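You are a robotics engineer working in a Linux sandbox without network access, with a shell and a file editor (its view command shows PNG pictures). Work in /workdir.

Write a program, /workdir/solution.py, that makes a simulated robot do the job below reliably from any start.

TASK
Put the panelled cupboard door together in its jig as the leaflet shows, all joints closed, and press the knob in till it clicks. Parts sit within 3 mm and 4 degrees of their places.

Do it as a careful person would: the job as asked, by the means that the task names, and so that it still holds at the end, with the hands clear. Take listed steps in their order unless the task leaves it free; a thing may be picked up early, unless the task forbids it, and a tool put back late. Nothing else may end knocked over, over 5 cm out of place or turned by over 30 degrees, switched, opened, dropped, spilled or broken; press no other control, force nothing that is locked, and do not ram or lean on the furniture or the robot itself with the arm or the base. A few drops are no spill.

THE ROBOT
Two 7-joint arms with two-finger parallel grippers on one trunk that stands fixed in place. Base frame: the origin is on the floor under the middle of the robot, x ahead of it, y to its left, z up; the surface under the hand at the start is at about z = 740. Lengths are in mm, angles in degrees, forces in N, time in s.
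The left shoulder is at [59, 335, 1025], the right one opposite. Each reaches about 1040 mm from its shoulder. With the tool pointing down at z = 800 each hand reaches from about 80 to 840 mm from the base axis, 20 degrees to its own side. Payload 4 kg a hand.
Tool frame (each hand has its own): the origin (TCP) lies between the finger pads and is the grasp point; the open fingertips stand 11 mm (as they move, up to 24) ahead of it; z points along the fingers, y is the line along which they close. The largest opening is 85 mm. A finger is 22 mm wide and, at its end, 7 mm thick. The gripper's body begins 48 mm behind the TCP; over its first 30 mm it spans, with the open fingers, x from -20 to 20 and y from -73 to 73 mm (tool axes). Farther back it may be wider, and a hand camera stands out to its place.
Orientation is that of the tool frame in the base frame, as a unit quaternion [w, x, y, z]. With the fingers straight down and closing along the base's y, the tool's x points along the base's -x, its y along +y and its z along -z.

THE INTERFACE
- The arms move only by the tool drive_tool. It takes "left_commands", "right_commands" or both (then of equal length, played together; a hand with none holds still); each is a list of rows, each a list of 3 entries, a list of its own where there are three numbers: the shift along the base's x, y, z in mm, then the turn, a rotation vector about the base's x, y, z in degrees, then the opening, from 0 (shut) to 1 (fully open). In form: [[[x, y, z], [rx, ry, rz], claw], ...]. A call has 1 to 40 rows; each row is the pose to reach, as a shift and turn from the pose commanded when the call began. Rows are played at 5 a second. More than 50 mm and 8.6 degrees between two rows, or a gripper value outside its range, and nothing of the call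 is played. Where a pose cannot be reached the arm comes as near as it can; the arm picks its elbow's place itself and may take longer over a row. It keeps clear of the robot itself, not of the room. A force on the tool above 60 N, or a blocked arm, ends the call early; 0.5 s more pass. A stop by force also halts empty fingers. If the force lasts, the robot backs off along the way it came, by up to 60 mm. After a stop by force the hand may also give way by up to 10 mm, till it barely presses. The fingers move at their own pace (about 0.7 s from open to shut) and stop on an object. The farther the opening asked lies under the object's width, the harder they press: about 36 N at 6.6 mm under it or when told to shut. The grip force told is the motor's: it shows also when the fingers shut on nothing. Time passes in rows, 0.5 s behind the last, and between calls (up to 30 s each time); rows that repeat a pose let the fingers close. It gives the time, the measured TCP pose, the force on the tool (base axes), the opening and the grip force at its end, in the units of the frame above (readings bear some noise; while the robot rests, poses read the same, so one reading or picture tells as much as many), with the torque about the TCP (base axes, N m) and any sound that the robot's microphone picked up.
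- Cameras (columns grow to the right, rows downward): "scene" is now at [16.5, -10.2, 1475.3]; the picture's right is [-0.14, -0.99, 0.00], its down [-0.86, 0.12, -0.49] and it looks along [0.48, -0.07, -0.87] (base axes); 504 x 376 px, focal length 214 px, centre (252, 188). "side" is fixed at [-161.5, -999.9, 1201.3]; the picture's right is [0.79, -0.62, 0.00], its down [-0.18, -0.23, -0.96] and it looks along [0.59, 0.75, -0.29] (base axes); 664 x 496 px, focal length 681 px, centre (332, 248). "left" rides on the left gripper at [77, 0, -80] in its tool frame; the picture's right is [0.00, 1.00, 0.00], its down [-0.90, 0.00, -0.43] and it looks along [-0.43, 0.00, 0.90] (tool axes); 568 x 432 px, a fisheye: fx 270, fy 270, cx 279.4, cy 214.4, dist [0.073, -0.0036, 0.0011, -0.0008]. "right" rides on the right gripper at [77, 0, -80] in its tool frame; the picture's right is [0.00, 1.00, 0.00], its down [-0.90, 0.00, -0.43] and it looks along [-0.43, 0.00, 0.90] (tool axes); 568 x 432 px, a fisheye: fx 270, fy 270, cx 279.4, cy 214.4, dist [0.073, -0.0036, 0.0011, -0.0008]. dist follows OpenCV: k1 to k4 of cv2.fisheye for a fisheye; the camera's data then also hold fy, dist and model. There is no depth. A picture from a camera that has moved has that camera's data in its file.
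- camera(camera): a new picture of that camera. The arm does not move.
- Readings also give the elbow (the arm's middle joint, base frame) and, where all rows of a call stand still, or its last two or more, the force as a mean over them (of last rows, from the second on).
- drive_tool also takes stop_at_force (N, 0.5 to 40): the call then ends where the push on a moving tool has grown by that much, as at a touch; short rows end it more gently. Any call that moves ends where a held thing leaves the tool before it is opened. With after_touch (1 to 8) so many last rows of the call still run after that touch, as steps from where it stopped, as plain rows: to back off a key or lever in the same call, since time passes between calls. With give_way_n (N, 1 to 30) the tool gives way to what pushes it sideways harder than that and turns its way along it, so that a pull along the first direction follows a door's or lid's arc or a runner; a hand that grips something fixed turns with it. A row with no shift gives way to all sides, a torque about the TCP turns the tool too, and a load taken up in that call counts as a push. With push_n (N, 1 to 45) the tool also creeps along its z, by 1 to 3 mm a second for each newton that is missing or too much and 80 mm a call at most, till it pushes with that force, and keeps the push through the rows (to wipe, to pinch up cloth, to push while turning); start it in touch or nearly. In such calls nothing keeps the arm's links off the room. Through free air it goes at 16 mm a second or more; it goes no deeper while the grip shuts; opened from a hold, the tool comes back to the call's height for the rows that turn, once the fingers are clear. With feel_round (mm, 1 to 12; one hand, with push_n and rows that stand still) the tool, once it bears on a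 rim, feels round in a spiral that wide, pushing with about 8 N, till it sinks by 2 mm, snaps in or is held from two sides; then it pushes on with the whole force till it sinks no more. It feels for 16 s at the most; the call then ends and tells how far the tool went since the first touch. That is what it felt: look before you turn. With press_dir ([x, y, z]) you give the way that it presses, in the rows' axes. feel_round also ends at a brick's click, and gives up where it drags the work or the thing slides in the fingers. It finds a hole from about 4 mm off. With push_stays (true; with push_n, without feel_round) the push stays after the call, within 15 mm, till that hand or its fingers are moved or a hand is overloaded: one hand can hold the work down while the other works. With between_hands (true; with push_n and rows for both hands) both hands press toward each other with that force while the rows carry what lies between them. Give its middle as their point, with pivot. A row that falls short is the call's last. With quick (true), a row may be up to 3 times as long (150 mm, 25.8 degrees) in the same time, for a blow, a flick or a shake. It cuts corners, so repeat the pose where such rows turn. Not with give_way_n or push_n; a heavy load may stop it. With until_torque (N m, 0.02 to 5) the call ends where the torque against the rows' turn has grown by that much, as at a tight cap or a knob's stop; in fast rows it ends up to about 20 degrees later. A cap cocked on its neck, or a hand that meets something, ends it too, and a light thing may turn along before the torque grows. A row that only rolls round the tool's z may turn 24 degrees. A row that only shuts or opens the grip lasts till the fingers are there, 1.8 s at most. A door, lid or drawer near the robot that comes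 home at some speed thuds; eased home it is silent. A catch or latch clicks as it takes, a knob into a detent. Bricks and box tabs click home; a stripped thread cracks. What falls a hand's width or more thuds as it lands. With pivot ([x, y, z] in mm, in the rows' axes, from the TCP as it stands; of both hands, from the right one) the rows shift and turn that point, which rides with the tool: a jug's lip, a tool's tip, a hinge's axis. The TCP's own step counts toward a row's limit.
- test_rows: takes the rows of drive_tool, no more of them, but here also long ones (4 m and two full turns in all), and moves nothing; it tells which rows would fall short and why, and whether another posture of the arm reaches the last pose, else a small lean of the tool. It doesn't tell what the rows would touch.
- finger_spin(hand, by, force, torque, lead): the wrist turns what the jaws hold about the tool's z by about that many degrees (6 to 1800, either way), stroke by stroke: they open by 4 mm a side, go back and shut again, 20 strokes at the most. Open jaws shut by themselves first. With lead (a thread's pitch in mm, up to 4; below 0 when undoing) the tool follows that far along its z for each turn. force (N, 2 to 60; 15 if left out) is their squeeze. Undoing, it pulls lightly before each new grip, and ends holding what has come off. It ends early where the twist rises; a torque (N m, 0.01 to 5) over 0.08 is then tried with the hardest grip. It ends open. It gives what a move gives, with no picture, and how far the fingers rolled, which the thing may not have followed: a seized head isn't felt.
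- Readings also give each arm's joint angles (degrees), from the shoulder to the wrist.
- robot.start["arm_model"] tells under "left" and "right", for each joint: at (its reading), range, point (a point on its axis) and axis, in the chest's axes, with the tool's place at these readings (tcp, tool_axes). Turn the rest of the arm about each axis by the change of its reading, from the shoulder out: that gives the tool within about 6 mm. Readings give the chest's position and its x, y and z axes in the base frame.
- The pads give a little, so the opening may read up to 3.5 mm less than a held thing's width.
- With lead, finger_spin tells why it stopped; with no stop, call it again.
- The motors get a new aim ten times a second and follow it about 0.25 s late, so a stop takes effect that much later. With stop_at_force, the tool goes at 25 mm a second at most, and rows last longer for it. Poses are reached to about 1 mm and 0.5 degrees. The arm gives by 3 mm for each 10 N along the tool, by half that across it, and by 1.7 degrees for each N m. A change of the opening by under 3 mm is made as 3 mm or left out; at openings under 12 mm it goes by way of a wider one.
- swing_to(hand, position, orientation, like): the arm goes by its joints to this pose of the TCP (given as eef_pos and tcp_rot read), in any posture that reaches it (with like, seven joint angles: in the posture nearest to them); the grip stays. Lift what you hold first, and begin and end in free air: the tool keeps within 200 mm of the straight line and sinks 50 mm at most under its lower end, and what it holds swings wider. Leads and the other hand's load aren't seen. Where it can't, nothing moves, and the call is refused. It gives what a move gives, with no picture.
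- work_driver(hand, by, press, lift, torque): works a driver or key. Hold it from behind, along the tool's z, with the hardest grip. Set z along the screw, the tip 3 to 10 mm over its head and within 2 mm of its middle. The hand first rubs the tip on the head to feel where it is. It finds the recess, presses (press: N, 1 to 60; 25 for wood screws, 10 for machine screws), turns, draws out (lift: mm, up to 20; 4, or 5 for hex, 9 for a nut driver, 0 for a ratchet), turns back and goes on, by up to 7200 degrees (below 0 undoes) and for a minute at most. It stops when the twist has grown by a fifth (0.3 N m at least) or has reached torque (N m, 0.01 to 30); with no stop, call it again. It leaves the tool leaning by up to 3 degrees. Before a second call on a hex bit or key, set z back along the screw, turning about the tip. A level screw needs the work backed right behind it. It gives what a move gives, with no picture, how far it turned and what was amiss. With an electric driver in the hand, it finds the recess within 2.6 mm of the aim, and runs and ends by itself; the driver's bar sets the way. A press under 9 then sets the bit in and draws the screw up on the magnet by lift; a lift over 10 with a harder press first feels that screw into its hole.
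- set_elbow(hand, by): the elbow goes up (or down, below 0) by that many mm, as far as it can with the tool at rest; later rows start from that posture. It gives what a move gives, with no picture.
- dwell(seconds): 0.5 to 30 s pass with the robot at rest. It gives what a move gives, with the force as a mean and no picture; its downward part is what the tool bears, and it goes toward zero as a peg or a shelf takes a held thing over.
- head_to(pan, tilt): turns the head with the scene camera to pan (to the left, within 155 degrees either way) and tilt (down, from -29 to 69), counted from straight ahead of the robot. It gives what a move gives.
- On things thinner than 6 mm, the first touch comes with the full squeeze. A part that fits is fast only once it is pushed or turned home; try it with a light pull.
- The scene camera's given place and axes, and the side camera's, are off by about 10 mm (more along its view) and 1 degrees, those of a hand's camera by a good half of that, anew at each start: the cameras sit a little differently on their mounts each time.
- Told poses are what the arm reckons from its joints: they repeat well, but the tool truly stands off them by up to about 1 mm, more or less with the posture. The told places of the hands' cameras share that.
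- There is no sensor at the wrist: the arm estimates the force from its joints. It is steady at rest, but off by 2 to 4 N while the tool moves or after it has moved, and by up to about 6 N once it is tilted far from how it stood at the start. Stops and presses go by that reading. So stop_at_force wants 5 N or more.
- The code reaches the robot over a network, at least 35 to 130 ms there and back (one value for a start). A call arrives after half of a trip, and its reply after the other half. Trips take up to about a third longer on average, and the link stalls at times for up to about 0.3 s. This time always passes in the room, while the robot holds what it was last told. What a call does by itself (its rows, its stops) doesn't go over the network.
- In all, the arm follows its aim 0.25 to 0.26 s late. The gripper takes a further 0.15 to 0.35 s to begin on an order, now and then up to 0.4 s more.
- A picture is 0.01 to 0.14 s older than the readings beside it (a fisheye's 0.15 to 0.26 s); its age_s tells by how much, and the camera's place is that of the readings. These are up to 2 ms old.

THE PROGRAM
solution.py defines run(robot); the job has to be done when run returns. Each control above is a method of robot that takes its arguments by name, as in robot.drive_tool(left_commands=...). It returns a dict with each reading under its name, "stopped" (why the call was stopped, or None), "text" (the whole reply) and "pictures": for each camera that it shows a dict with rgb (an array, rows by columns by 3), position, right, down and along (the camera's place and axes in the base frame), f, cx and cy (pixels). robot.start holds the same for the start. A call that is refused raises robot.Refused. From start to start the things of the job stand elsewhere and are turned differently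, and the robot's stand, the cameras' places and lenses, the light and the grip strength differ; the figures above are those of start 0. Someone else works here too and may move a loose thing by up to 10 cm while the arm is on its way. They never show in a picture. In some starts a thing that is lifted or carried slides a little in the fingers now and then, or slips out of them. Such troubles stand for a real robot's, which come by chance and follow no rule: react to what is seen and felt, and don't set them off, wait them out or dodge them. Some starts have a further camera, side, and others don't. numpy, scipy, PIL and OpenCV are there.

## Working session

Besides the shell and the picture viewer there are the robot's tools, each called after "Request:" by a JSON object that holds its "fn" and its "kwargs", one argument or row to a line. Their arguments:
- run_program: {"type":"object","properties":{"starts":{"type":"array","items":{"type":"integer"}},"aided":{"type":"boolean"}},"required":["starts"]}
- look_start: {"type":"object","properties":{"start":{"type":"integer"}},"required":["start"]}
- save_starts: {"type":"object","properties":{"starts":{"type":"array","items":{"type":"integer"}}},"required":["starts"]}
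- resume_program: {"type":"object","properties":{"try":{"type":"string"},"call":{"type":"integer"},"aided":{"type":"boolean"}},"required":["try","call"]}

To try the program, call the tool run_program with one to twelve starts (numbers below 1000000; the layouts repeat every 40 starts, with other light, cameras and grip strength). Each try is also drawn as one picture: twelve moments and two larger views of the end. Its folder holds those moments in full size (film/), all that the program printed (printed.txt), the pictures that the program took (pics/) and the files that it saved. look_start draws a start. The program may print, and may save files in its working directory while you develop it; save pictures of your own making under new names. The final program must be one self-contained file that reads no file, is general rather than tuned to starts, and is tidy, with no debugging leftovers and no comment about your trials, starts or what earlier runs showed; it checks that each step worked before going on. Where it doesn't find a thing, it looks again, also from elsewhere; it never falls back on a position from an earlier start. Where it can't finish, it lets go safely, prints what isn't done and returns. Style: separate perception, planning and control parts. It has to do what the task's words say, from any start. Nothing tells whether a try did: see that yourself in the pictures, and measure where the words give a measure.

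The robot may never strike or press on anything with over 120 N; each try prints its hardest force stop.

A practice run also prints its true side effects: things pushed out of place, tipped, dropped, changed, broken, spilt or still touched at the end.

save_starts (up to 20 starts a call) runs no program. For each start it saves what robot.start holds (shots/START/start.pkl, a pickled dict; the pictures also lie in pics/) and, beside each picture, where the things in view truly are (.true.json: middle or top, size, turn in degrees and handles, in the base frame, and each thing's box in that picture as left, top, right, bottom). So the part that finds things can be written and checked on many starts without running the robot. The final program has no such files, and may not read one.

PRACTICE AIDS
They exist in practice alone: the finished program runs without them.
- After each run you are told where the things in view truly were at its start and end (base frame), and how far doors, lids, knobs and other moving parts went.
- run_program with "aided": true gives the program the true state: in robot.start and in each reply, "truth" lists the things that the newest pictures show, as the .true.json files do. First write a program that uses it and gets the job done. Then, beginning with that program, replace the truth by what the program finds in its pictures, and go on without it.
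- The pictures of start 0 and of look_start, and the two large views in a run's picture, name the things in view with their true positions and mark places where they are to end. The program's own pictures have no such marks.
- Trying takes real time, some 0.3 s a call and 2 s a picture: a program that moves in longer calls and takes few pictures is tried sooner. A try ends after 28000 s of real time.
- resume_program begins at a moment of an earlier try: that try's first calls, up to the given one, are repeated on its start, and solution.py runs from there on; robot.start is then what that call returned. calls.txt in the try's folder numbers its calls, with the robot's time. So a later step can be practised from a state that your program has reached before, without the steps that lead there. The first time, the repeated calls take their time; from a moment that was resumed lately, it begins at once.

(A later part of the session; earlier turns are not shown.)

```bash
cd /workdir && cat src/p4_control.py dev/mock.py dev/hooks.py
```

```text
# =============================================================================
# Control
# =============================================================================

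class Refusal(Trouble):
    """The robot would not make a move."""


class Slip(Trouble):
    """A part has left the fingers."""


class Rig:
    """The robot's two hands and their latest readings."""

    def __init__(self, robot):
        self.robot = robot
        self.hands = {side: Hand(self, side) for side in (LEFT, RIGHT)}
        self.at_rest, self.clicks = False, 0
        self.read(robot.start)
        chest = pose(np.transpose(robot.start["chest axes"]), robot.start["chest position"])
        for hand in self.hands.values():
            hand.chain, hand.aim = Chain(robot.start["arm_model"][hand.name], chest, hand.T), hand.T

    def read(self, reply):
        for hand in self.hands.values():
            hand.read(reply)

    def call(self, control, **arguments):
        try:
            reply = getattr(self.robot, control)(**arguments)
        except self.robot.Refused as refusal:
            raise Refusal(f"{control} was refused: {refusal}") from refusal
        if "left_eef_pos" in reply:
            self.read(reply)
            self.at_rest = control == "dwell"
            self.clicks += any(sound in str(reply.get("heard")) for sound in ("click", "snap"))
        return reply

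    def rest(self):
        if not self.at_rest:
            self.call("dwell", seconds=0.5)


def limb(start, end, radius):
    return obstacle("hand", frame(X + 0.01 * Y, end - start, start), span(radius), span(radius),
                    (-radius / 2, np.linalg.norm(end - start) + radius / 2))


class Hand:
    """One arm with its gripper and camera, and the part that it holds.

    T is the tool's pose as read, aim the pose last asked of it, held the load's pose in the tool.
    """

    def __init__(self, rig, side):
        self.rig, self.side, self.name = rig, side, "left" if side == LEFT else "right"
        self.lens, self.claw = Lens(), 1.0
        self.chain = self.aim = self.load = self.grip = self.held = None

    @property
    def other(self):
        return self.rig.hands[-self.side]

    @property
    def free(self):
        return self.claw > 0

    def read(self, reply):
        w, x, y, z = reply[self.name + "_tcp_rot"]
        self.T = pose(Rotation.from_quat([x, y, z, w]).as_matrix(), reply[self.name + "_eef_pos"])
        self.gap = min(reply[self.name + "_finger_gap"], FULL_GAP)
        self.force = np.array(reply[self.name + "_contact_force"], float)
        self.joints = np.array(reply[self.name + "_joint angles"], float)
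        self.elbow = np.array(reply[self.name + "_elbow"], float)
        if self.load:
            self.load.T = self.T @ self.held

    def gripper(self, T, own_view=False):
        return Body("hand", T, hand_shape(round(self.gap), own_view))

    def bodies(self, own_view=False):
        return [self.gripper(self.T, own_view), limb(wrists(self.T), self.elbow, 46),
                limb(self.elbow, shoulder(self.side), 48)]

    def boxes(self):
        """The gripper and its load, in the tool's frame."""
        return Boxes([self.gripper(np.eye(4))] + ([self.load.at(self.held)] if self.load else []))

    def tool_for(self, T):
        """The tool pose that puts the held part at T."""
        return T @ inv(self.held)

    def look(self):
        self.rig.rest()
        picture = self.rig.call("camera", camera=self.name)["pictures"][self.name]
        return View(picture, self.lens, self.bodies(own_view=True) + self.other.bodies())

    # ---- Moves ----

    def rows(self, poses):
        steps = [step_between(self.aim, T) for T in poses]
        return {self.name + "_commands": [[move.tolist(), spin.tolist(), self.claw] for move, spin in steps]}

    def reaches(self, poses):
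        return "fall short" not in self.rig.call("test_rows", **self.rows(poses))["text"]

    def move(self, goal, control, **arguments):
        """Call a control that takes this hand to a goal; tells why it stopped early, if it did."""
        stopped = self.rig.call(control, **arguments)["stopped"]
        if stopped and "stop_at_force" in arguments:
            way = step_between(self.aim, goal)[0]
            share = step_between(self.aim, self.T)[0] @ way / (way @ way + 1e-9)
            self.aim = between(self.aim, goal, [share])[0]
        else:
            self.aim = self.T if stopped or distance(self.T, goal)[0] > 15 else goal
        if self.load and self.gap < 2:
            part, self.load = self.load, None
            raise Slip(f"the {part.kind} slipped out of the {self.name} hand")
        return stopped

    def play(self, poses, **options):
        return self.move(poses[-1], "drive_tool", **self.rows(poses), **options)

    def check_arrival(self, stopped, goal):
        length, angle = distance(self.T, goal)
        if stopped or length > 8 or angle > 4:
            raise Trouble(f"the {self.name} hand did not get through ({stopped or 'it fell short'})")

    def go(self, goal):
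        """Go straight through free air."""
        self.check_arrival(self.play(along_path([self.aim, goal], 25, 5)), goal)

    def go_by(self, vector):
        self.go(shift(vector) @ self.aim)

    def back_off(self):
        self.go_by(-RETREAT * self.aim[:3, 2])

    def swing(self, goal, posture):
        """Go to a pose by the joints; tells whether the robot would."""
        x, y, z, w = Rotation.from_matrix(goal[:3, :3]).as_quat().tolist()
        try:
            stopped = self.move(goal, "swing_to", hand=self.name, position=goal[:3, 3].tolist(),
                                orientation=[w, x, y, z], like=posture.tolist())
        except Refusal:
            return False
        self.check_arrival(stopped, goal)
        return True

    def feel(self, goal, force=8.0):
        """Go straight toward a pose till the push has grown by this force; tells whether it has."""
        rows = along_path([self.aim, goal], 4.0, 2.0)
        return any(self.play(piece, stop_at_force=force) for piece in np.array_split(rows, -(-len(rows) // 40)))

    def press_till_click(self, way, most=28.0):
        """Push on step by step, while the other hand holds its place against it, till a click or this force."""
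        holder, clicks = self.other, self.rig.clicks
        stand, start, force, aim = holder.T, self.T, self.force, holder.aim
        for _ in range(24):
            strayed = step_between(start, self.T)[0]
            goal = shift(1.5 * way - 0.7 * (strayed - way * (strayed @ way))) @ self.aim
            stopped = self.with_other(goal, shift(np.clip(step_between(holder.T, stand)[0], -3, 3)) @ holder.aim)
            if stopped or self.rig.clicks > clicks or (force - self.force) @ way > most or self.gap < 2:
                break
        self.with_other(self.T, aim)

    def with_other(self, goal, others_goal):
        """Make a short step with both hands at once."""
        stopped = self.rig.call("drive_tool", **self.rows([goal] * 3), **self.other.rows([others_goal] * 3))["stopped"]
        self.aim, self.other.aim = (self.T, self.other.T) if stopped else (goal, others_goal)
        return stopped

    # ---- Fingers ----

    def open(self, gap):
        self.load = None
        if not (self.free and abs(gap - self.gap) < 3):
            self.claw = float(min(gap, FULL_GAP) / FULL_GAP)
            self.play([self.aim] * 4)

    def shut(self, width):
        """Shut the fingers; tells whether they stopped on something this wide."""
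        self.claw = 0.0
        self.play([self.aim] * 5)
        return -4.0 < self.gap - width < 2.5

    def let_go(self):
        self.open(release_gap(self.grip))
        self.back_off()

    def carry(self, part, grip):
        """From now on the part rides with this hand, centred and squared up by the pads."""
        held = inv(self.T) @ part.T @ grip.T
        squared = frame(np.cross(Y, held[:3, 2]), held[:3, 2] * (1, 0, 1), held[:3, 3] * (1, 0, 1))
        self.load, self.grip, self.held = part, grip, squared @ inv(grip.T)
        part.T = self.T @ self.held


class Pilot:
    """Takes the hands through free air, clear of the scene and of each other."""

    def __init__(self, rig, scene):
        self.rig, self.scene, self.random = rig, scene, np.random.default_rng(0)

    def try_travel(self, hand, goal, then=(), later=None):
        """Go to the goal, if there is a clear way, in a posture that reaches the further poses and suits a later one."""
        carried, other, laden = hand.boxes(), hand.other.bodies(), hand.load is not None
        fixed = Boxes(self.scene.obstacles(hand.load) + other + TRUNK)
        if clearance(goal, carried, fixed)[0] < 1:
            return False
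        if hand.other.free and clearance([goal, *then], carried, Boxes(other)).min() < 20:
            return False
        gate = way_out(hand.side, goal, carried, fixed)
        choices = best_postures(hand.side, [gate, goal, *then], hand.joints, laden, later)
        airway = Airway(hand.chain, carried, fixed, laden, self.random)
        choices = [q for q in choices if airway.clear(q[None], lambda tools: -20)[0]][:4]
        out = way_out(hand.side, hand.aim, carried, fixed)
        if choices and out is not hand.aim and hand.reaches([out]):
            hand.go(out)
        brinks = [self.scene.jig.position[0] - BRINK + 70, None] if laden else [None]
        for brink, posture in itertools.product(brinks, choices):
            stops = airway.find(hand.joints, posture, brink)
            if stops and self.fly(hand, airway, stops, gate) and (gate is goal and not then or hand.reaches([goal, *then])):
                if gate is not goal:
                    hand.go(goal)
                return True
        return False

    def fly(self, hand, airway, stops, goal, halvings=2):
        """Swing through the postures to the goal; a swing that is too wide, or refused with a load, is halved."""
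        for a, b in zip(stops, stops[1:]):
            T = goal if b is stops[-1] else hand.chain.forward(b[None])[0][0]
            if airway.bulges(a, b):
                arrived = self.fly(hand, airway, [a, halfway(a, b), b], T, halvings)
            else:
                arrived = hand.swing(T, b) or airway.laden and halvings and self.fly(
                    hand, airway, [a, halfway(a, b), b], T, halvings - 1)
            if not arrived:
                return False
        return True

    def reach(self, hand, goal, then=(), later=None):
        """As try_travel; failing that, with the other hand out of the way, and an empty one by way of home."""
        if self.try_travel(hand, goal, then, later):
            return True
        if hand.other.free and self.park(hand.other) and self.try_travel(hand, goal, then, later):
            return True
        return not hand.load and self.park(hand) and self.try_travel(hand, goal, then, later)

    def travel(self, hand, goal, then=()):
        if not self.reach(hand, goal, then):
            raise Trouble(f"the {hand.name} hand finds no way to {goal[:3, 3].round()}")

    def approach(self, ways, gap, start_of):
        """Bring a free hand to the start of the first of these (cost, side, tool pose) ways that it gets to."""
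        for _, side, tool in ways[:4]:
            hand = self.rig.hands[side]
            hand.open(gap)
            if self.reach(hand, start_of(tool), [tool]):
                return hand, tool
        raise Trouble("no hand gets to the door")

    def park(self, hand):
        return distance(hand.T, home(hand.side))[0] < 20 or self.try_travel(hand, home(hand.side))

    def view_of(self, points, toward, away, hands=None, cone=40, reserved=()):
        """A list with one view of the points from about this direction and distance; empty if none is had.

        Whichever free hand is best placed takes it; it stays clear of the reserved bodies.
        """
        posts = []
        for hand in [hand for hand in hands or self.rig.hands.values() if hand.free]:
            busy = [] if hand.other.free else hand.other.bodies()
            fixed = Boxes(self.scene.obstacles() + busy + list(reserved) + TRUNK)
            posts += [(cost, hand.side, T) for cost, T in viewpoints(
                hand.side, hand.T, points, toward, away, self.scene.things() + busy[:1], fixed, cone)]
        for _, side, T in sorted(posts, key=lambda post: post[0])[:6]:
            hand = self.rig.hands[side]
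            hand.open(FULL_GAP)
            if self.try_travel(hand, T) or hand.other.free and self.park(hand.other) and self.try_travel(hand, T):
                return [hand.look()]
        return []
"""Kinematic dry run of planning and control on true layouts (no pictures)."""
import sys, os, pickle, time
os.environ['REPLAY']='1'; os.environ['OMP_NUM_THREADS']='1'; os.environ['OPENBLAS_NUM_THREADS']='1'
exec(compile(open('/workdir/solution.py').read(),'sol','exec'))
exec('\n'.join(l for l in open('/workdir/dev/dbg.py').read().split('\n') if not l.startswith('for _f in')))
class Fake:
    class Refused(Exception): pass
    def __init__(s,n):
        s.start=pickle.load(open(f'/workdir/shots/{n}/start.pkl','rb')); s.r={k:v for k,v in s.start.items() if k!='pictures'}; s.r['clock']=0; s.width={}; s.swings=0
        s.T={h:qpose(s.start,h) for h in ('left','right')}; s.chain={}
    def reply(s,text=''):
        for h in s.T:
            x,y,z,w=Rotation.from_matrix(s.T[h][:3,:3]).as_quat(); s.r[h+'_eef_pos']=s.T[h][:3,3].tolist(); s.r[h+'_tcp_rot']=[w,x,y,z]
            s.r[h+'_elbow']=s.chain[h].forward(np.array([s.r[h+'_joint angles']]))[1][0]
        return dict(s.r,stopped=None,text=text)
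    def follow(s,h,rows):
        q=np.array(s.r[h+'_joint angles']); T0=s.T[h]; T=T0
        for m,r,c in rows:
            T=pose(Rotation.from_rotvec(r,degrees=True).as_matrix()@T0[:3,:3],T0[:3,3]+m)
            if distance(T,T0)[0]<1e-6 and distance(T,T0)[1]<1e-6: continue
            cost,J=strains(1 if h=='left' else -1,T[None]); d=np.abs(J[0]-q).sum(1)+np.where(np.isfinite(cost[0]),0,1e5)
            if d.min()>=1e5: return None,None
            q=J[0,d.argmin()]
        return T,q
    def drive_tool(s,**k):
        for h in s.T:
            rows=k.get(h+'_commands')
            if rows:
                assert 1<=len(rows)<=40
                T,q=s.follow(h,rows)
                if T is not None: s.T[h]=T; s.r[h+'_joint angles']=q
                s.r[h+'_finger_gap']=rows[-1][2]*85 if rows[-1][2]>0 else s.width[h]
                s.r['clock']+=0.6+0.2*len(rows)
        return dict(s.reply(),heard='snap')
    def test_rows(s,**k):
        h=list(k)[0].split('_')[0]
        return {'text':'ok' if s.follow(h,k[h+'_commands'])[0] is not None else 'rows fall short'}
    def swing_to(s,hand,position,orientation,like):
        w,x,y,z=orientation; s.T[hand]=pose(Rotation.from_quat([x,y,z,w]).as_matrix(),position); s.r[hand+'_joint angles']=like; s.r['clock']+=3.9; s.swings+=1
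        return s.reply()
    def dwell(s,seconds): s.r['clock']+=1; return s.reply()
def dry(n,edit=None):
    _LOG.clear(); _N[0]=0
    F=Fake(n); rec=_Rec(F); J=Joiner(rec); tr=truth_scene(n)
    if edit: edit(tr)
    for h in J.rig.hands.values(): F.chain[h.name]=h.chain
    def bearings(me):
        for k in ('jig','rack','furniture','clutter','loose'): setattr(me.scene,k,getattr(tr,k))
    Scout.get_bearings=bearings
    Scout.take_stock=lambda me,v=None:None
    Scout.check_place=Scout.measure_load=lambda *a,**k:None
    Hand.look=lambda h:type('V',(),{'T':h.T@CAMERA})
    def looks_home(me,v,p,sl): p.T=me.scene.jig.T@sl.T; return True
    Scout.looks_home=looks_home
    if not hasattr(Hand,'_shut'): Hand._shut=Hand.shut
    def shut(h,w): F.width[h.name]=w; return h._shut(w)
    Hand.shut=shut
    exec(open('/workdir/dev/mock_extra.py').read(),globals(),{'F':F,'J':J}) if os.path.exists('/workdir/dev/mock_extra.py') else None
    t=time.process_time(); err=''
    try: J.work(); J.leave()
    except Trouble as e: err='FAIL '+str(e)
    L='\n'.join(_LOG); open(f'/tmp/mock_{n}.txt','w').write(L)
    print(n,'clock %d'%F.r['clock'],'swings',F.swings,'cpu %d'%(time.process_time()-t),'lays',[l.split('LAY ')[1].split(' [')[0] for l in _LOG if 'LAY' in l],'hand',L.count('HANDOVER'),'noway',L.count('no way'),'nopost',L.count('post []'),'costs',[l.split()[-1] for l in _LOG if 'INSTALL' in l],[l[6:70] for l in _LOG if 'TROUBLE' in l][:3],err,flush=True)
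    return J
if __name__=='__main__':
    for n in eval(sys.argv[1]): dry(n)
_FR=[None]
_wrap(_G,'fit',before=lambda v,f,*a,**k: _FR.__setitem__(0,f))
_wrap(_G,'calibrate',lambda r,s,v,j,l: dlog('calibrate %.2f'%r,len(v),j.position,_rv(j.T),[x.mount for x in l]))
_wrap(Scout,'take_stock',lambda r,s,me,*a: [dlog('  stock',b.kind,b.position,b.T[:3,0],b.T[:3,1]) for b in me.scene.loose]+[dlog('  clutter',[(b.position[:2].round().tolist(),b.shape.boxes[0,1].round().tolist()) for b in me.scene.clutter])])
_wrap(_G,'groove_depth',lambda r,s,*a: dlog('  groove %.2f'%r))
_wrap(_G,'likeliest',lambda r,s,v,g,t: dlog('  likeliest',g[0][0].kind,r.position if r else None))
_wrap(Joiner,'install',before=lambda me,pl: dlog('INSTALL',pl[0].slot.name,'%.1f'%pl[0].cost))
_wrap(Porter,'lay_down',before=lambda me,h,g: dlog('LAY',h.load.kind,g[:3,3],g[:3,0]))
_wrap(Porter,'hand_over',before=lambda me,h,p: dlog('HANDOVER',p.meeting[:3,3],p.meeting[:3,0],p.pick.grip.T[:3,3],p.grip.T[:3,3]))
_wrap(Scout,'measure_load',before=lambda me,h,*a,**k: h.held.copy(),after=lambda r,s,me,h,v,*a,**k: dlog('  load',len(v),'moved(tool)',(h.held@inv(s))[:3,3],_rv(h.held@inv(s)),'match %.2f'%_FR[0][0].match,_FR[0][0].count,'err',_FR[0][0].error[:3],'cam',[np.abs(x.offset[:3]).max().round(1).item() for x in v],'rest',[round(f.match,2) for f in _FR[0][1:]]))
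_wrap(Scout,'check_place',before=lambda me,p,v: p.T.copy(),after=lambda r,s,me,p,v: dlog('  place',*step_between(s,p.T),'match %.2f'%_FR[0][0].match,_FR[0][0].count))
_wrap(Hand,'feel',before=lambda h,*a: h.T.copy(),after=lambda r,s,h,g,*a: dlog('  feel',h.name,a,r,'went',h.T[:3,3]-s[:3,3],'left',g[:3,3]-h.T[:3,3],'F',h.force))
_wrap(Fitter,'short_of_seat',after=lambda r,*a: dlog('  short %.2f'%r))
_wrap(Trouble,'__init__',before=lambda me,*a: dlog('TROUBLE',*a,'(last fit %.2f %d)'%(_FR[0][0].match,_FR[0][0].count) if _FR[0] else ''))
_wrap(Pilot,'try_travel',after=lambda r,s,me,h,g,*a: r or dlog('  no way',h.name,h.T[:3,3].round(),g[:3,3].round(),g[:3,2]))
_wrap(Pilot,'view_of',after=lambda r,s,me,p,t,*a,**k: dlog('  post',r and unit(r[0].T[:3,3]-np.atleast_2d(p).mean(0)),unit(t)))
def _sw(r,s,h,g,q):
    e=np.abs(h.joints-q).max()
    if e>15: dlog('  swing off',h.name,q.round(),h.joints.round())
_wrap(Hand,'swing',after=_sw)
_wrap(Porter,'take',before=lambda me,p,o: dlog('TAKE',p.kind,p.position,o[0][0].side,'cost %.1f'%o[0][0].cost,'toolz',o[0][0].tool(p)[:3,2],'w %.0f'%o[0][0].grip.width,'open %.0f'%o[0][0].opening,'rough'*o[0][0].grip.rough),after=lambda r,s,me,p,o: dlog('  taken option',[x[0] for x in o].index(r),'gap',me.rig.hands[r.side].gap,me.rig.hands[r.side].joints.round()))
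_wrap(Scout,'looks_home',after=lambda r,s,me,v,p,sl: dlog('  looks_home',r,_FR[0][0].value,'%.2f'%_FR[0][0].match,_FR[0][0].count))
_wrap(Closer,'close',after=lambda r,s,me,p,sl,v: dlog('CLOSED',sl.name))
_wrap(Closer,'push',before=lambda me,p,sl: dlog('PUSH',sl.name))
_wrap(Hand,'shut',after=lambda r,s,h,w: dlog('  shut',h.name,'%.1f'%w,h.gap,h.force))
_wrap(Hand,'with_other',after=lambda r,s,h,*a: dlog('  press',h.T[:3,3],h.force,h.other.T[:3,3],h.other.force))
```

```bash
cd /workdir && cat src/p5_job.py
```

```text
# =============================================================================
# The job
# =============================================================================

FAMILIES = ("stile", "rail", "panel", "knob")


class Scout:
    """Looks round with the hand cameras and keeps the scene true to the bench."""

    def __init__(self, rig, scene, pilot):
        self.rig, self.scene, self.pilot = rig, scene, pilot

    def tour(self, poses_of):
        views = []
        for hand in sorted(self.rig.hands.values(), key=lambda hand: -distance(hand.T, home(hand.side))[0]):
            if hand.free:
                self.pilot.park(hand.other)
                hand.open(FULL_GAP)
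                views += [hand.look() for T in poses_of(hand.side) if self.pilot.try_travel(hand, T)]
        return views

    def get_bearings(self):
        """Find the jig, calibrate the cameras on it, then find all the rest."""
        scene, lenses = self.scene, [hand.lens for hand in self.rig.hands.values()]
        scene.clutter = [obstacle("unseen", shift(Z * BENCH), (200, 1200), span(900), (0, 150))]
        views = []
        for move in (0 * X, 70 * X, -70 * X):
            views += self.tour(lambda side: [shift(move) @ T for T in survey_poses(side)])
            for lens in lenses:
                balance(lens, [view for view in views if view.lens is lens])
            jig = find_jig(views)
            if jig:
                scene.clutter = [obstacle("unseen", jig.T, (-400, 400), span(900), (0, 50)),
                                 obstacle("unseen", jig.T, (-60, 400), (-400, -180), (0, 135))]
                close = self.tour(lambda side: calibration_poses(side, jig))
                if calibrate(close + nearest_views(views, jig, [], 4), jig, lenses) > 0.7:
                    scene.jig = jig
                    find_furniture(views + close, scene)
                    return self.take_stock(views + close)
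        raise Trouble("the jig was not found")

    def lacking(self, family):
        """How many parts of a family are neither in the door nor known on the bench."""
        known = self.scene.loose + list(self.scene.door.values())
        return sum(slot.kind.endswith(family) for slot in SLOTS.values()) - sum(b.kind.endswith(family) for b in known)

    def take_stock(self, views=None):
        """Find every loose part, with more and more views while any is lacking."""
        scene = self.scene
        views = views or self.tour(survey_poses)
        scene.loose = [part for part in scene.loose if self.still_there(views, part)]
        self.find_parts(views)
        for x, y, azimuth in ((130, -290, -50), (120, 0, 0), (60, 330, 30), (-170, -300, -30), (-150, 0, 0), (-150, 380, 30)):
            if any(self.lacking(family) for family in FAMILIES):
                for turned_by in (-45, 45):
                    views += self.pilot.view_of(apply(scene.jig.T, (x, y, 10)), bearing(azimuth + turned_by, 62), 270)
                self.find_parts(views)
        self.identify(views)

    def still_there(self, views, part):
        twin = part.at(part.T)
        match = locate(views, twin, self.scene.things(part), looseness(part), reach=0)
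        return match > SURE and distance(twin.T, part.T)[0] < 4

    def find_parts(self, views):
        scene = self.scene
        for panel in racked_panels(scene.rack) if scene.rack else []:
            taken = any(np.linalg.norm(body.position - panel.position) < 30 for body in scene.loose)
            if self.lacking("panel") and not taken and locate(views, panel, scene.things(), RACKED) > 0.5:
                scene.loose.append(panel)
        tall = [body for body in scene.things() if body.kind == "panel" or body in scene.door.values()]
        level = Slice(views, BENCH + 16, tall)
        wood = level.oak * unexplained(scene, 3)
        for family in ("stile", "rail"):
            if self.lacking(family):
                scene.loose += find_bars(views, wood, family, self.lacking(family), scene.things())
        scene.clutter = find_clutter(level, scene)
        for place in knob_places(level, unexplained(scene, 3))[:3]:
            if self.lacking("knob"):
                close = [view for azimuth in (-50, 50) for view in self.pilot.view_of(place, bearing(azimuth, 58), 165)]
                knob = likeliest(close or views, knob_guesses(place), scene.things())
                scene.loose += [knob] if knob else []
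        scene.clutter = find_clutter(level, scene)

    def identify(self, views):
        """Look at the edges of unknown stiles and rails till their grooves tell what they are."""
        scene = self.scene
        bars = [body for body in scene.loose if body.kind in ("stile", "rail")]
        signs = {bar: {side: groove_sign(views, bar, side, scene.things()) for side in (1, -1)} for bar in bars}
        edges = sorted(itertools.product(bars, (1, -1)), key=lambda edge: self.awkwardness(*edge))
        for bar, side in edges + edges:
            self.name_bars(views, signs)
            normal = side * bar.T[:3, 1]
            if bar.kind in ("stile", "rail") and not signs[bar][side] and normal[2] > -0.5:
                points = edge_face(bar, side, (-5, 0, 5))[::3].reshape(-1, 3) + 0.5 * normal
                near = self.pilot.view_of(points, normal + 0.7 * Z, 185, cone=48)
                if near:
                    views = near + views
                    locate(views, bar, scene.things(), looseness(bar), reach=0)
                    signs[bar][side] = groove_sign(views, bar, side, scene.things())
        self.name_bars(views, signs)

    @staticmethod
    def awkwardness(bar, side):
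        normal = side * bar.T[:3, 1]
        return np.linalg.norm((bar.position + 200 * normal - (350, 0, 0))[:2]) - 400 * normal[2]

    def name_bars(self, views, signs):
        """Give each bar whose edges are known well enough its kind, with its y toward its groove."""
        scene = self.scene
        for bar, sign in list(signs.items()) * 2:
            if bar.kind == "rail" and (sum(sign.values()) == 2 or not self.lacking("end rail")):
                kind = "middle rail"
            elif bar.kind == "rail" and sign[1] != sign[-1] and (-1 in sign.values() or not self.lacking("middle rail")):
                kind = "end rail"
            elif bar.kind == "stile" and sign[1] != sign[-1]:
                kind = "plain stile"
            else:
                continue
            T = bar.T @ turn(Z, 180 * (sign[1] < sign[-1]))
            if bar.kind == "stile":
                ways = [(hole_sign(views, bar.at(T @ way), scene.things(bar)), T @ way) for way in HALF_TURNS[::2]]
                seen, drilled = max(ways, key=lambda way: way[0])
                if self.lacking("drilled stile") and (seen > 0 or not self.lacking("plain stile")):
                    kind, T = "drilled stile", drilled
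                elif not self.lacking("plain stile"):
                    continue
            bar.kind, bar.shape, bar.T = kind, SHAPES[kind], T

    def check_place(self, part, views):
        """See that a loose part lies where it is thought to, and mend its pose."""
        before, racked = part.T, looseness(part) is RACKED
        match = locate(views, part, self.scene.things(), looseness(part), reach=0 if racked else 16)
        found = match > (0.25 if racked else SURE) and distance(before, part.T)[0] < 8
        if racked or not found:
            part.T = before
        if not found:
            raise Trouble(f"the {part.kind} is not where it should be")

    def measure_load(self, hand, views, roughly=True):
        """Fit the held part, and the door with it, to the views; the part may have slid between the pads."""
        part, things = hand.load, self.scene.things()
        spread = np.array((4, 0.6, 4, 0.4, 3, 0.4) if roughly else (0.7, 0.5, 0.7, 0.3, 0.5, 0.3))
        sliding = np.array((1, 0.1, 1, 0.1, 1, 0.1))
        if part.kind == "knob":
            spread, sliding = spread + (0, 0, 0, 2, 5 if roughly else 2, 2), 1.0
        free, others = Free(part, spread, hand.T), door_play(self.scene)
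        if roughly:
            refit(views, free, others, things, sliding)
        else:
            fit(views, [free] + others, things)
        if free.match < 0.35:
            part.T = hand.T @ hand.held
            raise Trouble(f"the {part.kind} cannot be made out in the hand")
        hand.held = inv(hand.T) @ part.T

    def looks_home(self, views, part, slot):
        """Whether the views show the part at its seat."""
        others = door_play(self.scene)
        part.T = goal = self.scene.jig.T @ slot.T
        spread = np.array((0.6, 0.6, 0.6, 0.3, 0.4, 0.4))
        free = Free(part, spread + 3 * np.r_[np.abs(slot.way), 0, 0, 0])
        refit(views, free, others, self.scene.things())
        shortfall = np.abs((apply(part.T, part.shape.skin) - apply(goal, part.shape.skin)) @ slot.way).max()
        part.T = goal
        return free.match > (0.6 if part.kind.endswith(("stile", "rail")) else 0.42) and shortfall < 1.8


class Porter:
    """Takes parts up, passes them from hand to hand and lays them down."""

    def __init__(self, rig, scene, pilot, scout):
        self.rig, self.scene, self.pilot, self.scout = rig, scene, pilot, scout

    def reach_for(self, part, ways):
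        """Bring a hand over the part for the first of these (pick, tool pose to carry it to) that it gets to."""
        for pick, later in ways:
            hand, tool = self.rig.hands[pick.side], pick.tool(part)
            above = shift(pick.lift(part)) @ tool
            hand.open(pick.opening)
            if self.pilot.reach(hand, within_reach(hand.side, shift(30 * Z) @ above), [above, tool], later):
                return pick
        raise Trouble(f"no hand gets to the {part.kind}")

    def take(self, part, ways):
        """Grip a part in one of these ways and lift it; gives the pick."""
        pick = self.reach_for(part, ways)
        hand = self.rig.hands[pick.side]
        self.scout.check_place(part, [hand.look()])
        tool, lift = pick.tool(part), pick.lift(part)
        hand.go(shift(lift) @ tool)
        if hand.feel(tool, 10) and distance(hand.T, tool)[0] > 3:
            hand.go(shift(lift) @ tool)
            raise Trouble(f"the fingers met something at the {part.kind}")
        if not hand.shut(pick.grip.width):
            hand.open(pick.opening)
            hand.go(shift(lift) @ tool)
            raise Trouble(f"the fingers did not shut on the {part.kind}")
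        part.T = part.T @ pick.stance
        hand.carry(part, pick.grip)
        hand.go_by(lift)
        return pick

    def lay_down(self, hand, goal):
        part, tool = hand.load, hand.tool_for(goal)
        self.pilot.travel(hand, shift(30 * Z) @ tool, [tool])
        for _ in range(2):
            if not hand.feel(shift(-Z) @ tool, 6) or distance(hand.T, tool)[0] < 6:
                break
        hand.let_go()
        part.T = goal
        self.scout.check_place(part, [hand.look()])

    def free_hands(self):
        """Lay down whatever the hands hold, and open them."""
        for hand in self.rig.hands.values():
            if hand.load:
                holding = [Pick(hand.side, Grip(inv(hand.held), hand.grip.width, 0), np.eye(4), 0, 0)]
                for _, _, goal in shifts_for(hand.load, holding, self.scene, lambda moved: 0.0)[:3]:
                    with suppress(Trouble):
                        self.lay_down(hand, goal)
                    if not hand.load:
                        break
            if hand.load:
                hand.feel(shift(Z * (BENCH - hand.T[2, 3])) @ hand.aim, 8)
                hand.let_go()
            if not hand.free:
                hand.open(hand.gap + 20)

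    def hand_over(self, giver, plan):
        taker, part = giver.other, plan.part
        self.pilot.travel(giver, giver.tool_for(plan.meeting))
        self.scout.measure_load(giver, [giver.look()])
        taker.open(plan.grip.width + 22)
        tool = part.T @ plan.grip.T
        self.pilot.travel(taker, tool @ shift(-Z * RETREAT), [tool])
        self.scout.measure_load(giver, [giver.look(), taker.look()])
        tool = part.T @ plan.grip.T
        taker.go(tool @ shift(-Z * 40))
        if taker.feel(tool, 10) or not taker.shut(plan.grip.width):
            taker.open(plan.grip.width + 22)
            taker.go(tool @ shift(-Z * RETREAT))
            raise Trouble(f"the {part.kind} could not be passed over")
        taker.carry(part, plan.grip)
        giver.open(giver.grip.width + 22)
        giver.back_off()
        return taker


class Fitter:
    """Puts the part that a hand holds into its slot."""

    NUDGES = ((0, 0), (0, 0), (1, 0), (-1, 0), (0, 1), (0, -1), (0, 0))

    def __init__(self, hand, plan, scene, pilot, scout):
        self.hand, self.helper, self.slot, self.plan = hand, hand.other, plan.slot, plan
        self.scene, self.pilot, self.scout = scene, pilot, scout

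    def aim(self, short, nudge=(0, 0)):
        """The tool pose that holds the part so far short of its seat, and a little to one side."""
        goal = seat(self.slot, self.scene.jig, self.scene.door) @ self.plan.symmetry
        aside = np.insert(np.array(nudge, float), np.abs(self.slot.way).argmax(), 0)
        return self.hand.tool_for(shift(aside - self.slot.way * short) @ goal)

    def short_of_seat(self):
        return (self.aim(0)[:3, 3] - self.hand.T[:3, 3]) @ self.slot.way

    def joint(self):
        """Points about the place where the part enters its joint."""
        slot = self.slot
        points = apply(shift(-slot.way * slot.travel) @ self.scene.jig.T @ slot.T, SHAPES[slot.kind].skin)
        front = points[points @ slot.way > (points @ slot.way).max() - 1]
        return front[::len(front) // 12 + 1] - 2 * slot.way - 11 * X * (slot.kind != "knob")

    def watch(self):
        """A view of the joint from the side, by the other hand."""
        azimuth, elevation = (75, 12) if self.slot.kind == "knob" else (55, 28)
        ahead = [self.hand.gripper(T) for T in (self.aim(0), self.aim(0) @ shift(-Z * RETREAT))]
        return self.pilot.view_of(self.joint(), bearing(azimuth * self.helper.side, elevation),
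                                  230 if self.slot.kind.endswith("stile") else 165, [self.helper], 35, ahead)

    def bring(self):
        """Hold the part just before its joint."""
        hand, travel = self.hand, self.slot.travel
        further = [self.aim(travel), self.aim(0)]
        if not self.pilot.reach(hand, within_reach(hand.side, self.aim(travel + 24)), further):
            self.pilot.travel(hand, self.aim(travel + HOVER + 6), further)
        self.scout.measure_load(hand, [hand.look()] + self.watch())
        self.line_up()

    def line_up(self, roughly=False):
        """Correct the part's place before its joint by what both cameras show."""
        for _ in range(3):
            self.hand.go(self.aim(self.slot.travel + HOVER))
            self.scout.measure_load(self.hand, [self.hand.look(), self.helper.look()], roughly)
            length, angle = distance(self.hand.aim, self.aim(self.slot.travel + HOVER))
            if length < 1.5 and angle < 0.7:
                return
            roughly = False

    def slide_in(self, nudge):
        """Lower the part by feel; tells whether it has gone home."""
        self.hand.feel(self.aim(-6, nudge), 8)
        if self.short_of_seat() < self.slot.travel - 8:
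            self.hand.feel(self.aim(-9, nudge), 18)
        return self.short_of_seat() < 2.0

    def set_in(self, nudge):
        """Put the knob's pin into its hole as far as the catch; tells whether it is seen to be in."""
        self.hand.feel(self.aim(1.5, nudge), 7)
        self.scout.measure_load(self.hand, [self.hand.look(), self.helper.look()])
        return self.short_of_seat() < 5.0

    def insert(self):
        """Put the part in; where it lands on a rim, draw it back, look again and try a little to the side."""
        hand, travel = self.hand, self.slot.travel
        for nudge in self.NUDGES:
            hand.go(self.aim(travel + 3, nudge))
            if self.set_in(nudge) if self.slot.kind == "knob" else self.slide_in(nudge):
                return
            hand.go(shift(self.slot.way * (self.short_of_seat() - travel - HOVER)) @ hand.aim)
            self.line_up(roughly=True)
        raise Trouble(f"the {self.slot.name} does not go in")

    def press_in(self):
        """Press the knob home, with the other hand holding its stile."""
        helper, stile, gap = self.helper, self.scene.door["top stile"], THICKNESS + 14
        ways = braces(stile, helper.side, self.hand.T, Boxes(self.scene.obstacles(stile)))
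        try:
            _, tool = self.pilot.approach(ways, gap, lambda T: T @ shift(-Z * RETREAT))
        except Trouble:
            self.hand.feel(self.aim(-4), 6)
            return
        if not helper.feel(tool, 10) and helper.shut(THICKNESS):
            self.hand.press_till_click(self.slot.way)
        helper.open(gap)
        helper.go(tool @ shift(-Z * RETREAT))

    def fit_part(self):
        """Bring the part, put it in and let go; one that slips over its slot may well have dropped in."""
        try:
            self.bring()
            self.insert()
            if self.slot.kind == "knob":
                self.press_in()
        except Slip:
            if distance(self.hand.T, self.aim(self.short_of_seat()))[0] > 6 or self.short_of_seat() > self.slot.travel + HOVER + 3:
                raise
        self.hand.let_go()


class Closer:
    """Closes the joints: sees that a part is home in its slot, and presses it there where it is not."""

    def __init__(self, rig, scene, pilot, scout):
        self.rig, self.scene, self.pilot, self.scout = rig, scene, pilot, scout

    def close(self, part, slot, views):
        """Count the part to the door once it is home."""
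        if slot.kind == "knob":
            part.T = seat(slot, self.scene.jig, self.scene.door)
            if not self.rig.clicks or not (views and self.scout.looks_home(views, part, slot)):
                self.clamp()
        elif not (views and self.scout.looks_home(views, part, slot)):
            self.push(part, slot)
        self.scene.loose.remove(part)
        self.scene.door[slot.name] = part

    def push(self, part, slot):
        """Press on the part with the fingertips, which also feel how high it stands."""
        scene, rise = self.scene, (slot.travel + 12) * Z
        part.T = scene.jig.T @ slot.T
        fixed, heights = Boxes(scene.obstacles(part)), []
        for point in press_points(slot, scene.jig):
            hand, tool = self.pilot.approach(pokes(point, scene.jig, rise[2], fixed), 1.0, lambda T: shift(rise) @ T)
            for force in (10, 20):
                hand.feel(shift(-9 * Z) @ tool, force)
            heights.append(hand.T[2, 3] - tool[2, 3])
            hand.go(shift(rise) @ tool)
        if not -4 < min(heights[-2:]) <= max(heights[-2:]) < 2.5:
            raise Trouble(f"the {slot.name} does not sit in its place")

    def clamp(self):
        """Squeeze the knob home against the back of its stile, so that the door bears no load."""
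        ways, gap = clamps(self.scene.door["top stile"], Boxes(self.scene.obstacles())), CLAMP_WIDTH + 18
        hand, tool = self.pilot.approach(ways, gap, lambda T: T @ shift(-Z * RETREAT))
        home = False
        if not hand.feel(tool, 10):
            for _ in range(3):
                clicks = self.rig.clicks
                spanned = hand.shut(CLAMP_WIDTH)
                home = spanned and (self.rig.clicks > clicks or hand.gap < CLAMP_WIDTH + 0.7)
                hand.open(gap)
                if home or not spanned:
                    break
        hand.go(tool @ shift(-Z * RETREAT))
        if not home:
            raise Trouble("the knob has not clicked home")


class Joiner:
    """Puts the door together, stage by stage."""

    ATTEMPTS = 6
    EASY, HARD = 5.0, 12.0

    def __init__(self, robot):
        self.rig, self.scene = Rig(robot), Scene()
        self.pilot = Pilot(self.rig, self.scene)
        self.scout = Scout(self.rig, self.scene, self.pilot)
        self.porter = Porter(self.rig, self.scene, self.pilot, self.scout)
        self.closer = Closer(self.rig, self.scene, self.pilot, self.scout)
        self.shifted = []

    def work(self):
        self.scout.get_bearings()
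        for stage in STAGES:
            failures = 0
            while self.open_slots(stage):
                try:
                    self.advance(stage)
                except Trouble as trouble:
                    failures += 1
                    if failures >= self.ATTEMPTS:
                        raise
                    print(f"Looking again, since {trouble}.")
                    self.porter.free_hands()
                    self.scout.take_stock()

    def open_slots(self, names=tuple(SLOTS)):
        return [SLOTS[name] for name in names if name not in self.scene.door]

    def built_before(self, slot):
        """The parts, not yet there, that will stand in the jig when this slot's turn comes."""
        earlier = itertools.takewhile(lambda stage: slot.name not in stage, STAGES)
        return [Body(s.kind, self.scene.jig.T @ s.T) for stage in earlier for s in self.open_slots(stage)]

    def plans(self, part, slot, T=None, passing=False):
        """Plans for a part and a slot; with T, as they would be if the part lay there."""
        fixed = Boxes(self.scene.obstacles(part) + self.built_before(slot))
        return plans_for(part if T is None else part.at(T), slot, self.scene.jig.T @ slot.T, fixed, passing)

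    def advance(self, stage):
        """Do the next thing that this stage needs: seat a part, or first lay one somewhere handier."""
        scene, slots = self.scene, self.open_slots(stage)
        pairs = [(part, slot) for slot in slots for part in scene.loose if part.kind == slot.kind]
        for part, slot in pairs:
            if engaged(part, slot, scene.jig):
                return self.closer.close(part, slot, [])
        if stage is STAGES[1] and self.fetch_from_behind():
            return
        plans = {pair: self.plans(*pair) for pair in pairs}
        costs = {pair: min([plan.cost for plan in plans[pair]] + [self.HARD]) for pair in pairs}
        chosen = best_pairs(costs)
        for part, slot in chosen:
            if costs[part, slot] < self.EASY + 2 * self.shifted.count(part):
                return self.install(plans[part, slot])
            if part.kind != "panel" and self.lay_elsewhere(part, [slot], costs[part, slot] - 1.5):
                return
        for part, slot in chosen:
            options = self.plans(part, slot, passing=True)
            if options:
                return self.install(options)
        needed = [part for part in scene.loose if slots[0].kind.endswith(part.kind.split()[-1])]
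        neighbours = [other for other in scene.loose for part in needed
                      if other not in needed and clearance(part.T, part_boxes(part), Boxes([other]))[0] < 22]
        if not any(self.lay_elsewhere(part, []) for part in needed + neighbours):
            raise Trouble(f"no {slots[0].kind} can be {'taken' if needed else 'found'}")

    def fetch_from_behind(self):
        """Move a part that the growing door would shut in; tells whether one was moved."""
        for part in self.scene.loose:
            slots = [slot for slot in self.open_slots() if slot.kind.endswith(part.kind)]
            if part.kind != "panel" and part not in self.shifted and slots:
                door = self.built_before(SLOTS["right panel"] if part.kind.endswith("rail") else slots[0])
                options = picks(part, Boxes(self.scene.obstacles(part) + door))
                if (not options or options[0].cost > 3) and self.lay_elsewhere(part, slots):
                    return True
        return False

    def lay_elsewhere(self, part, slots, bound=np.inf):
        """Lay a part where one of the slots costs less than the bound; tells whether a way was found."""
        def onward(T):
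            fitting = [slot for slot in slots if slot.kind == part.kind]
            return min([plan.cost for slot in fitting for plan in self.plans(part, slot, T)[:1]] + [self.HARD])

        options = picks(part, Boxes(self.scene.obstacles(part))) if self.shifted.count(part) < 3 else []
        ways = shifts_for(part, options, self.scene, onward, bound)[:4] if options else []
        if not ways:
            return False
        self.shifted.append(part)
        pick = self.porter.take(part, [(pick, goal @ pick.grip.T) for _, pick, goal in ways])
        self.porter.lay_down(self.rig.hands[pick.side], next(goal for _, p, goal in ways if p is pick))
        self.scout.identify([])
        return True

    def install(self, plans):
        plans = plans[:4]
        pick = self.porter.take(plans[0].part, [(plan.pick, plan.delivery(self.scene.jig)) for plan in plans])
        plan = next(plan for plan in plans if plan.pick is pick)
        hand = self.rig.hands[pick.side]
        if plan.meeting is not None:
            hand = self.porter.hand_over(hand, plan)
        Fitter(hand, plan, self.scene, self.pilot, self.scout).fit_part()
        self.closer.close(plan.part, plan.slot, [hand.look(), hand.other.look()])

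    def leave(self):
        try:
            self.porter.free_hands()
        finally:
            for hand in self.rig.hands.values():
                self.pilot.park(hand)


def run(robot):
    joiner = Joiner(robot)
    try:
        joiner.work()
    except Trouble as trouble:
        print(f"Giving up, since {trouble}.")
    try:
        joiner.leave()
    except Trouble as trouble:
        print(f"The hands could not be cleared, since {trouble}.")
    undone = [slot.name for slot in joiner.open_slots()]
    print("Not done: " + ", ".join(undone) + "." if undone else "The door is together and its knob is in.")
```

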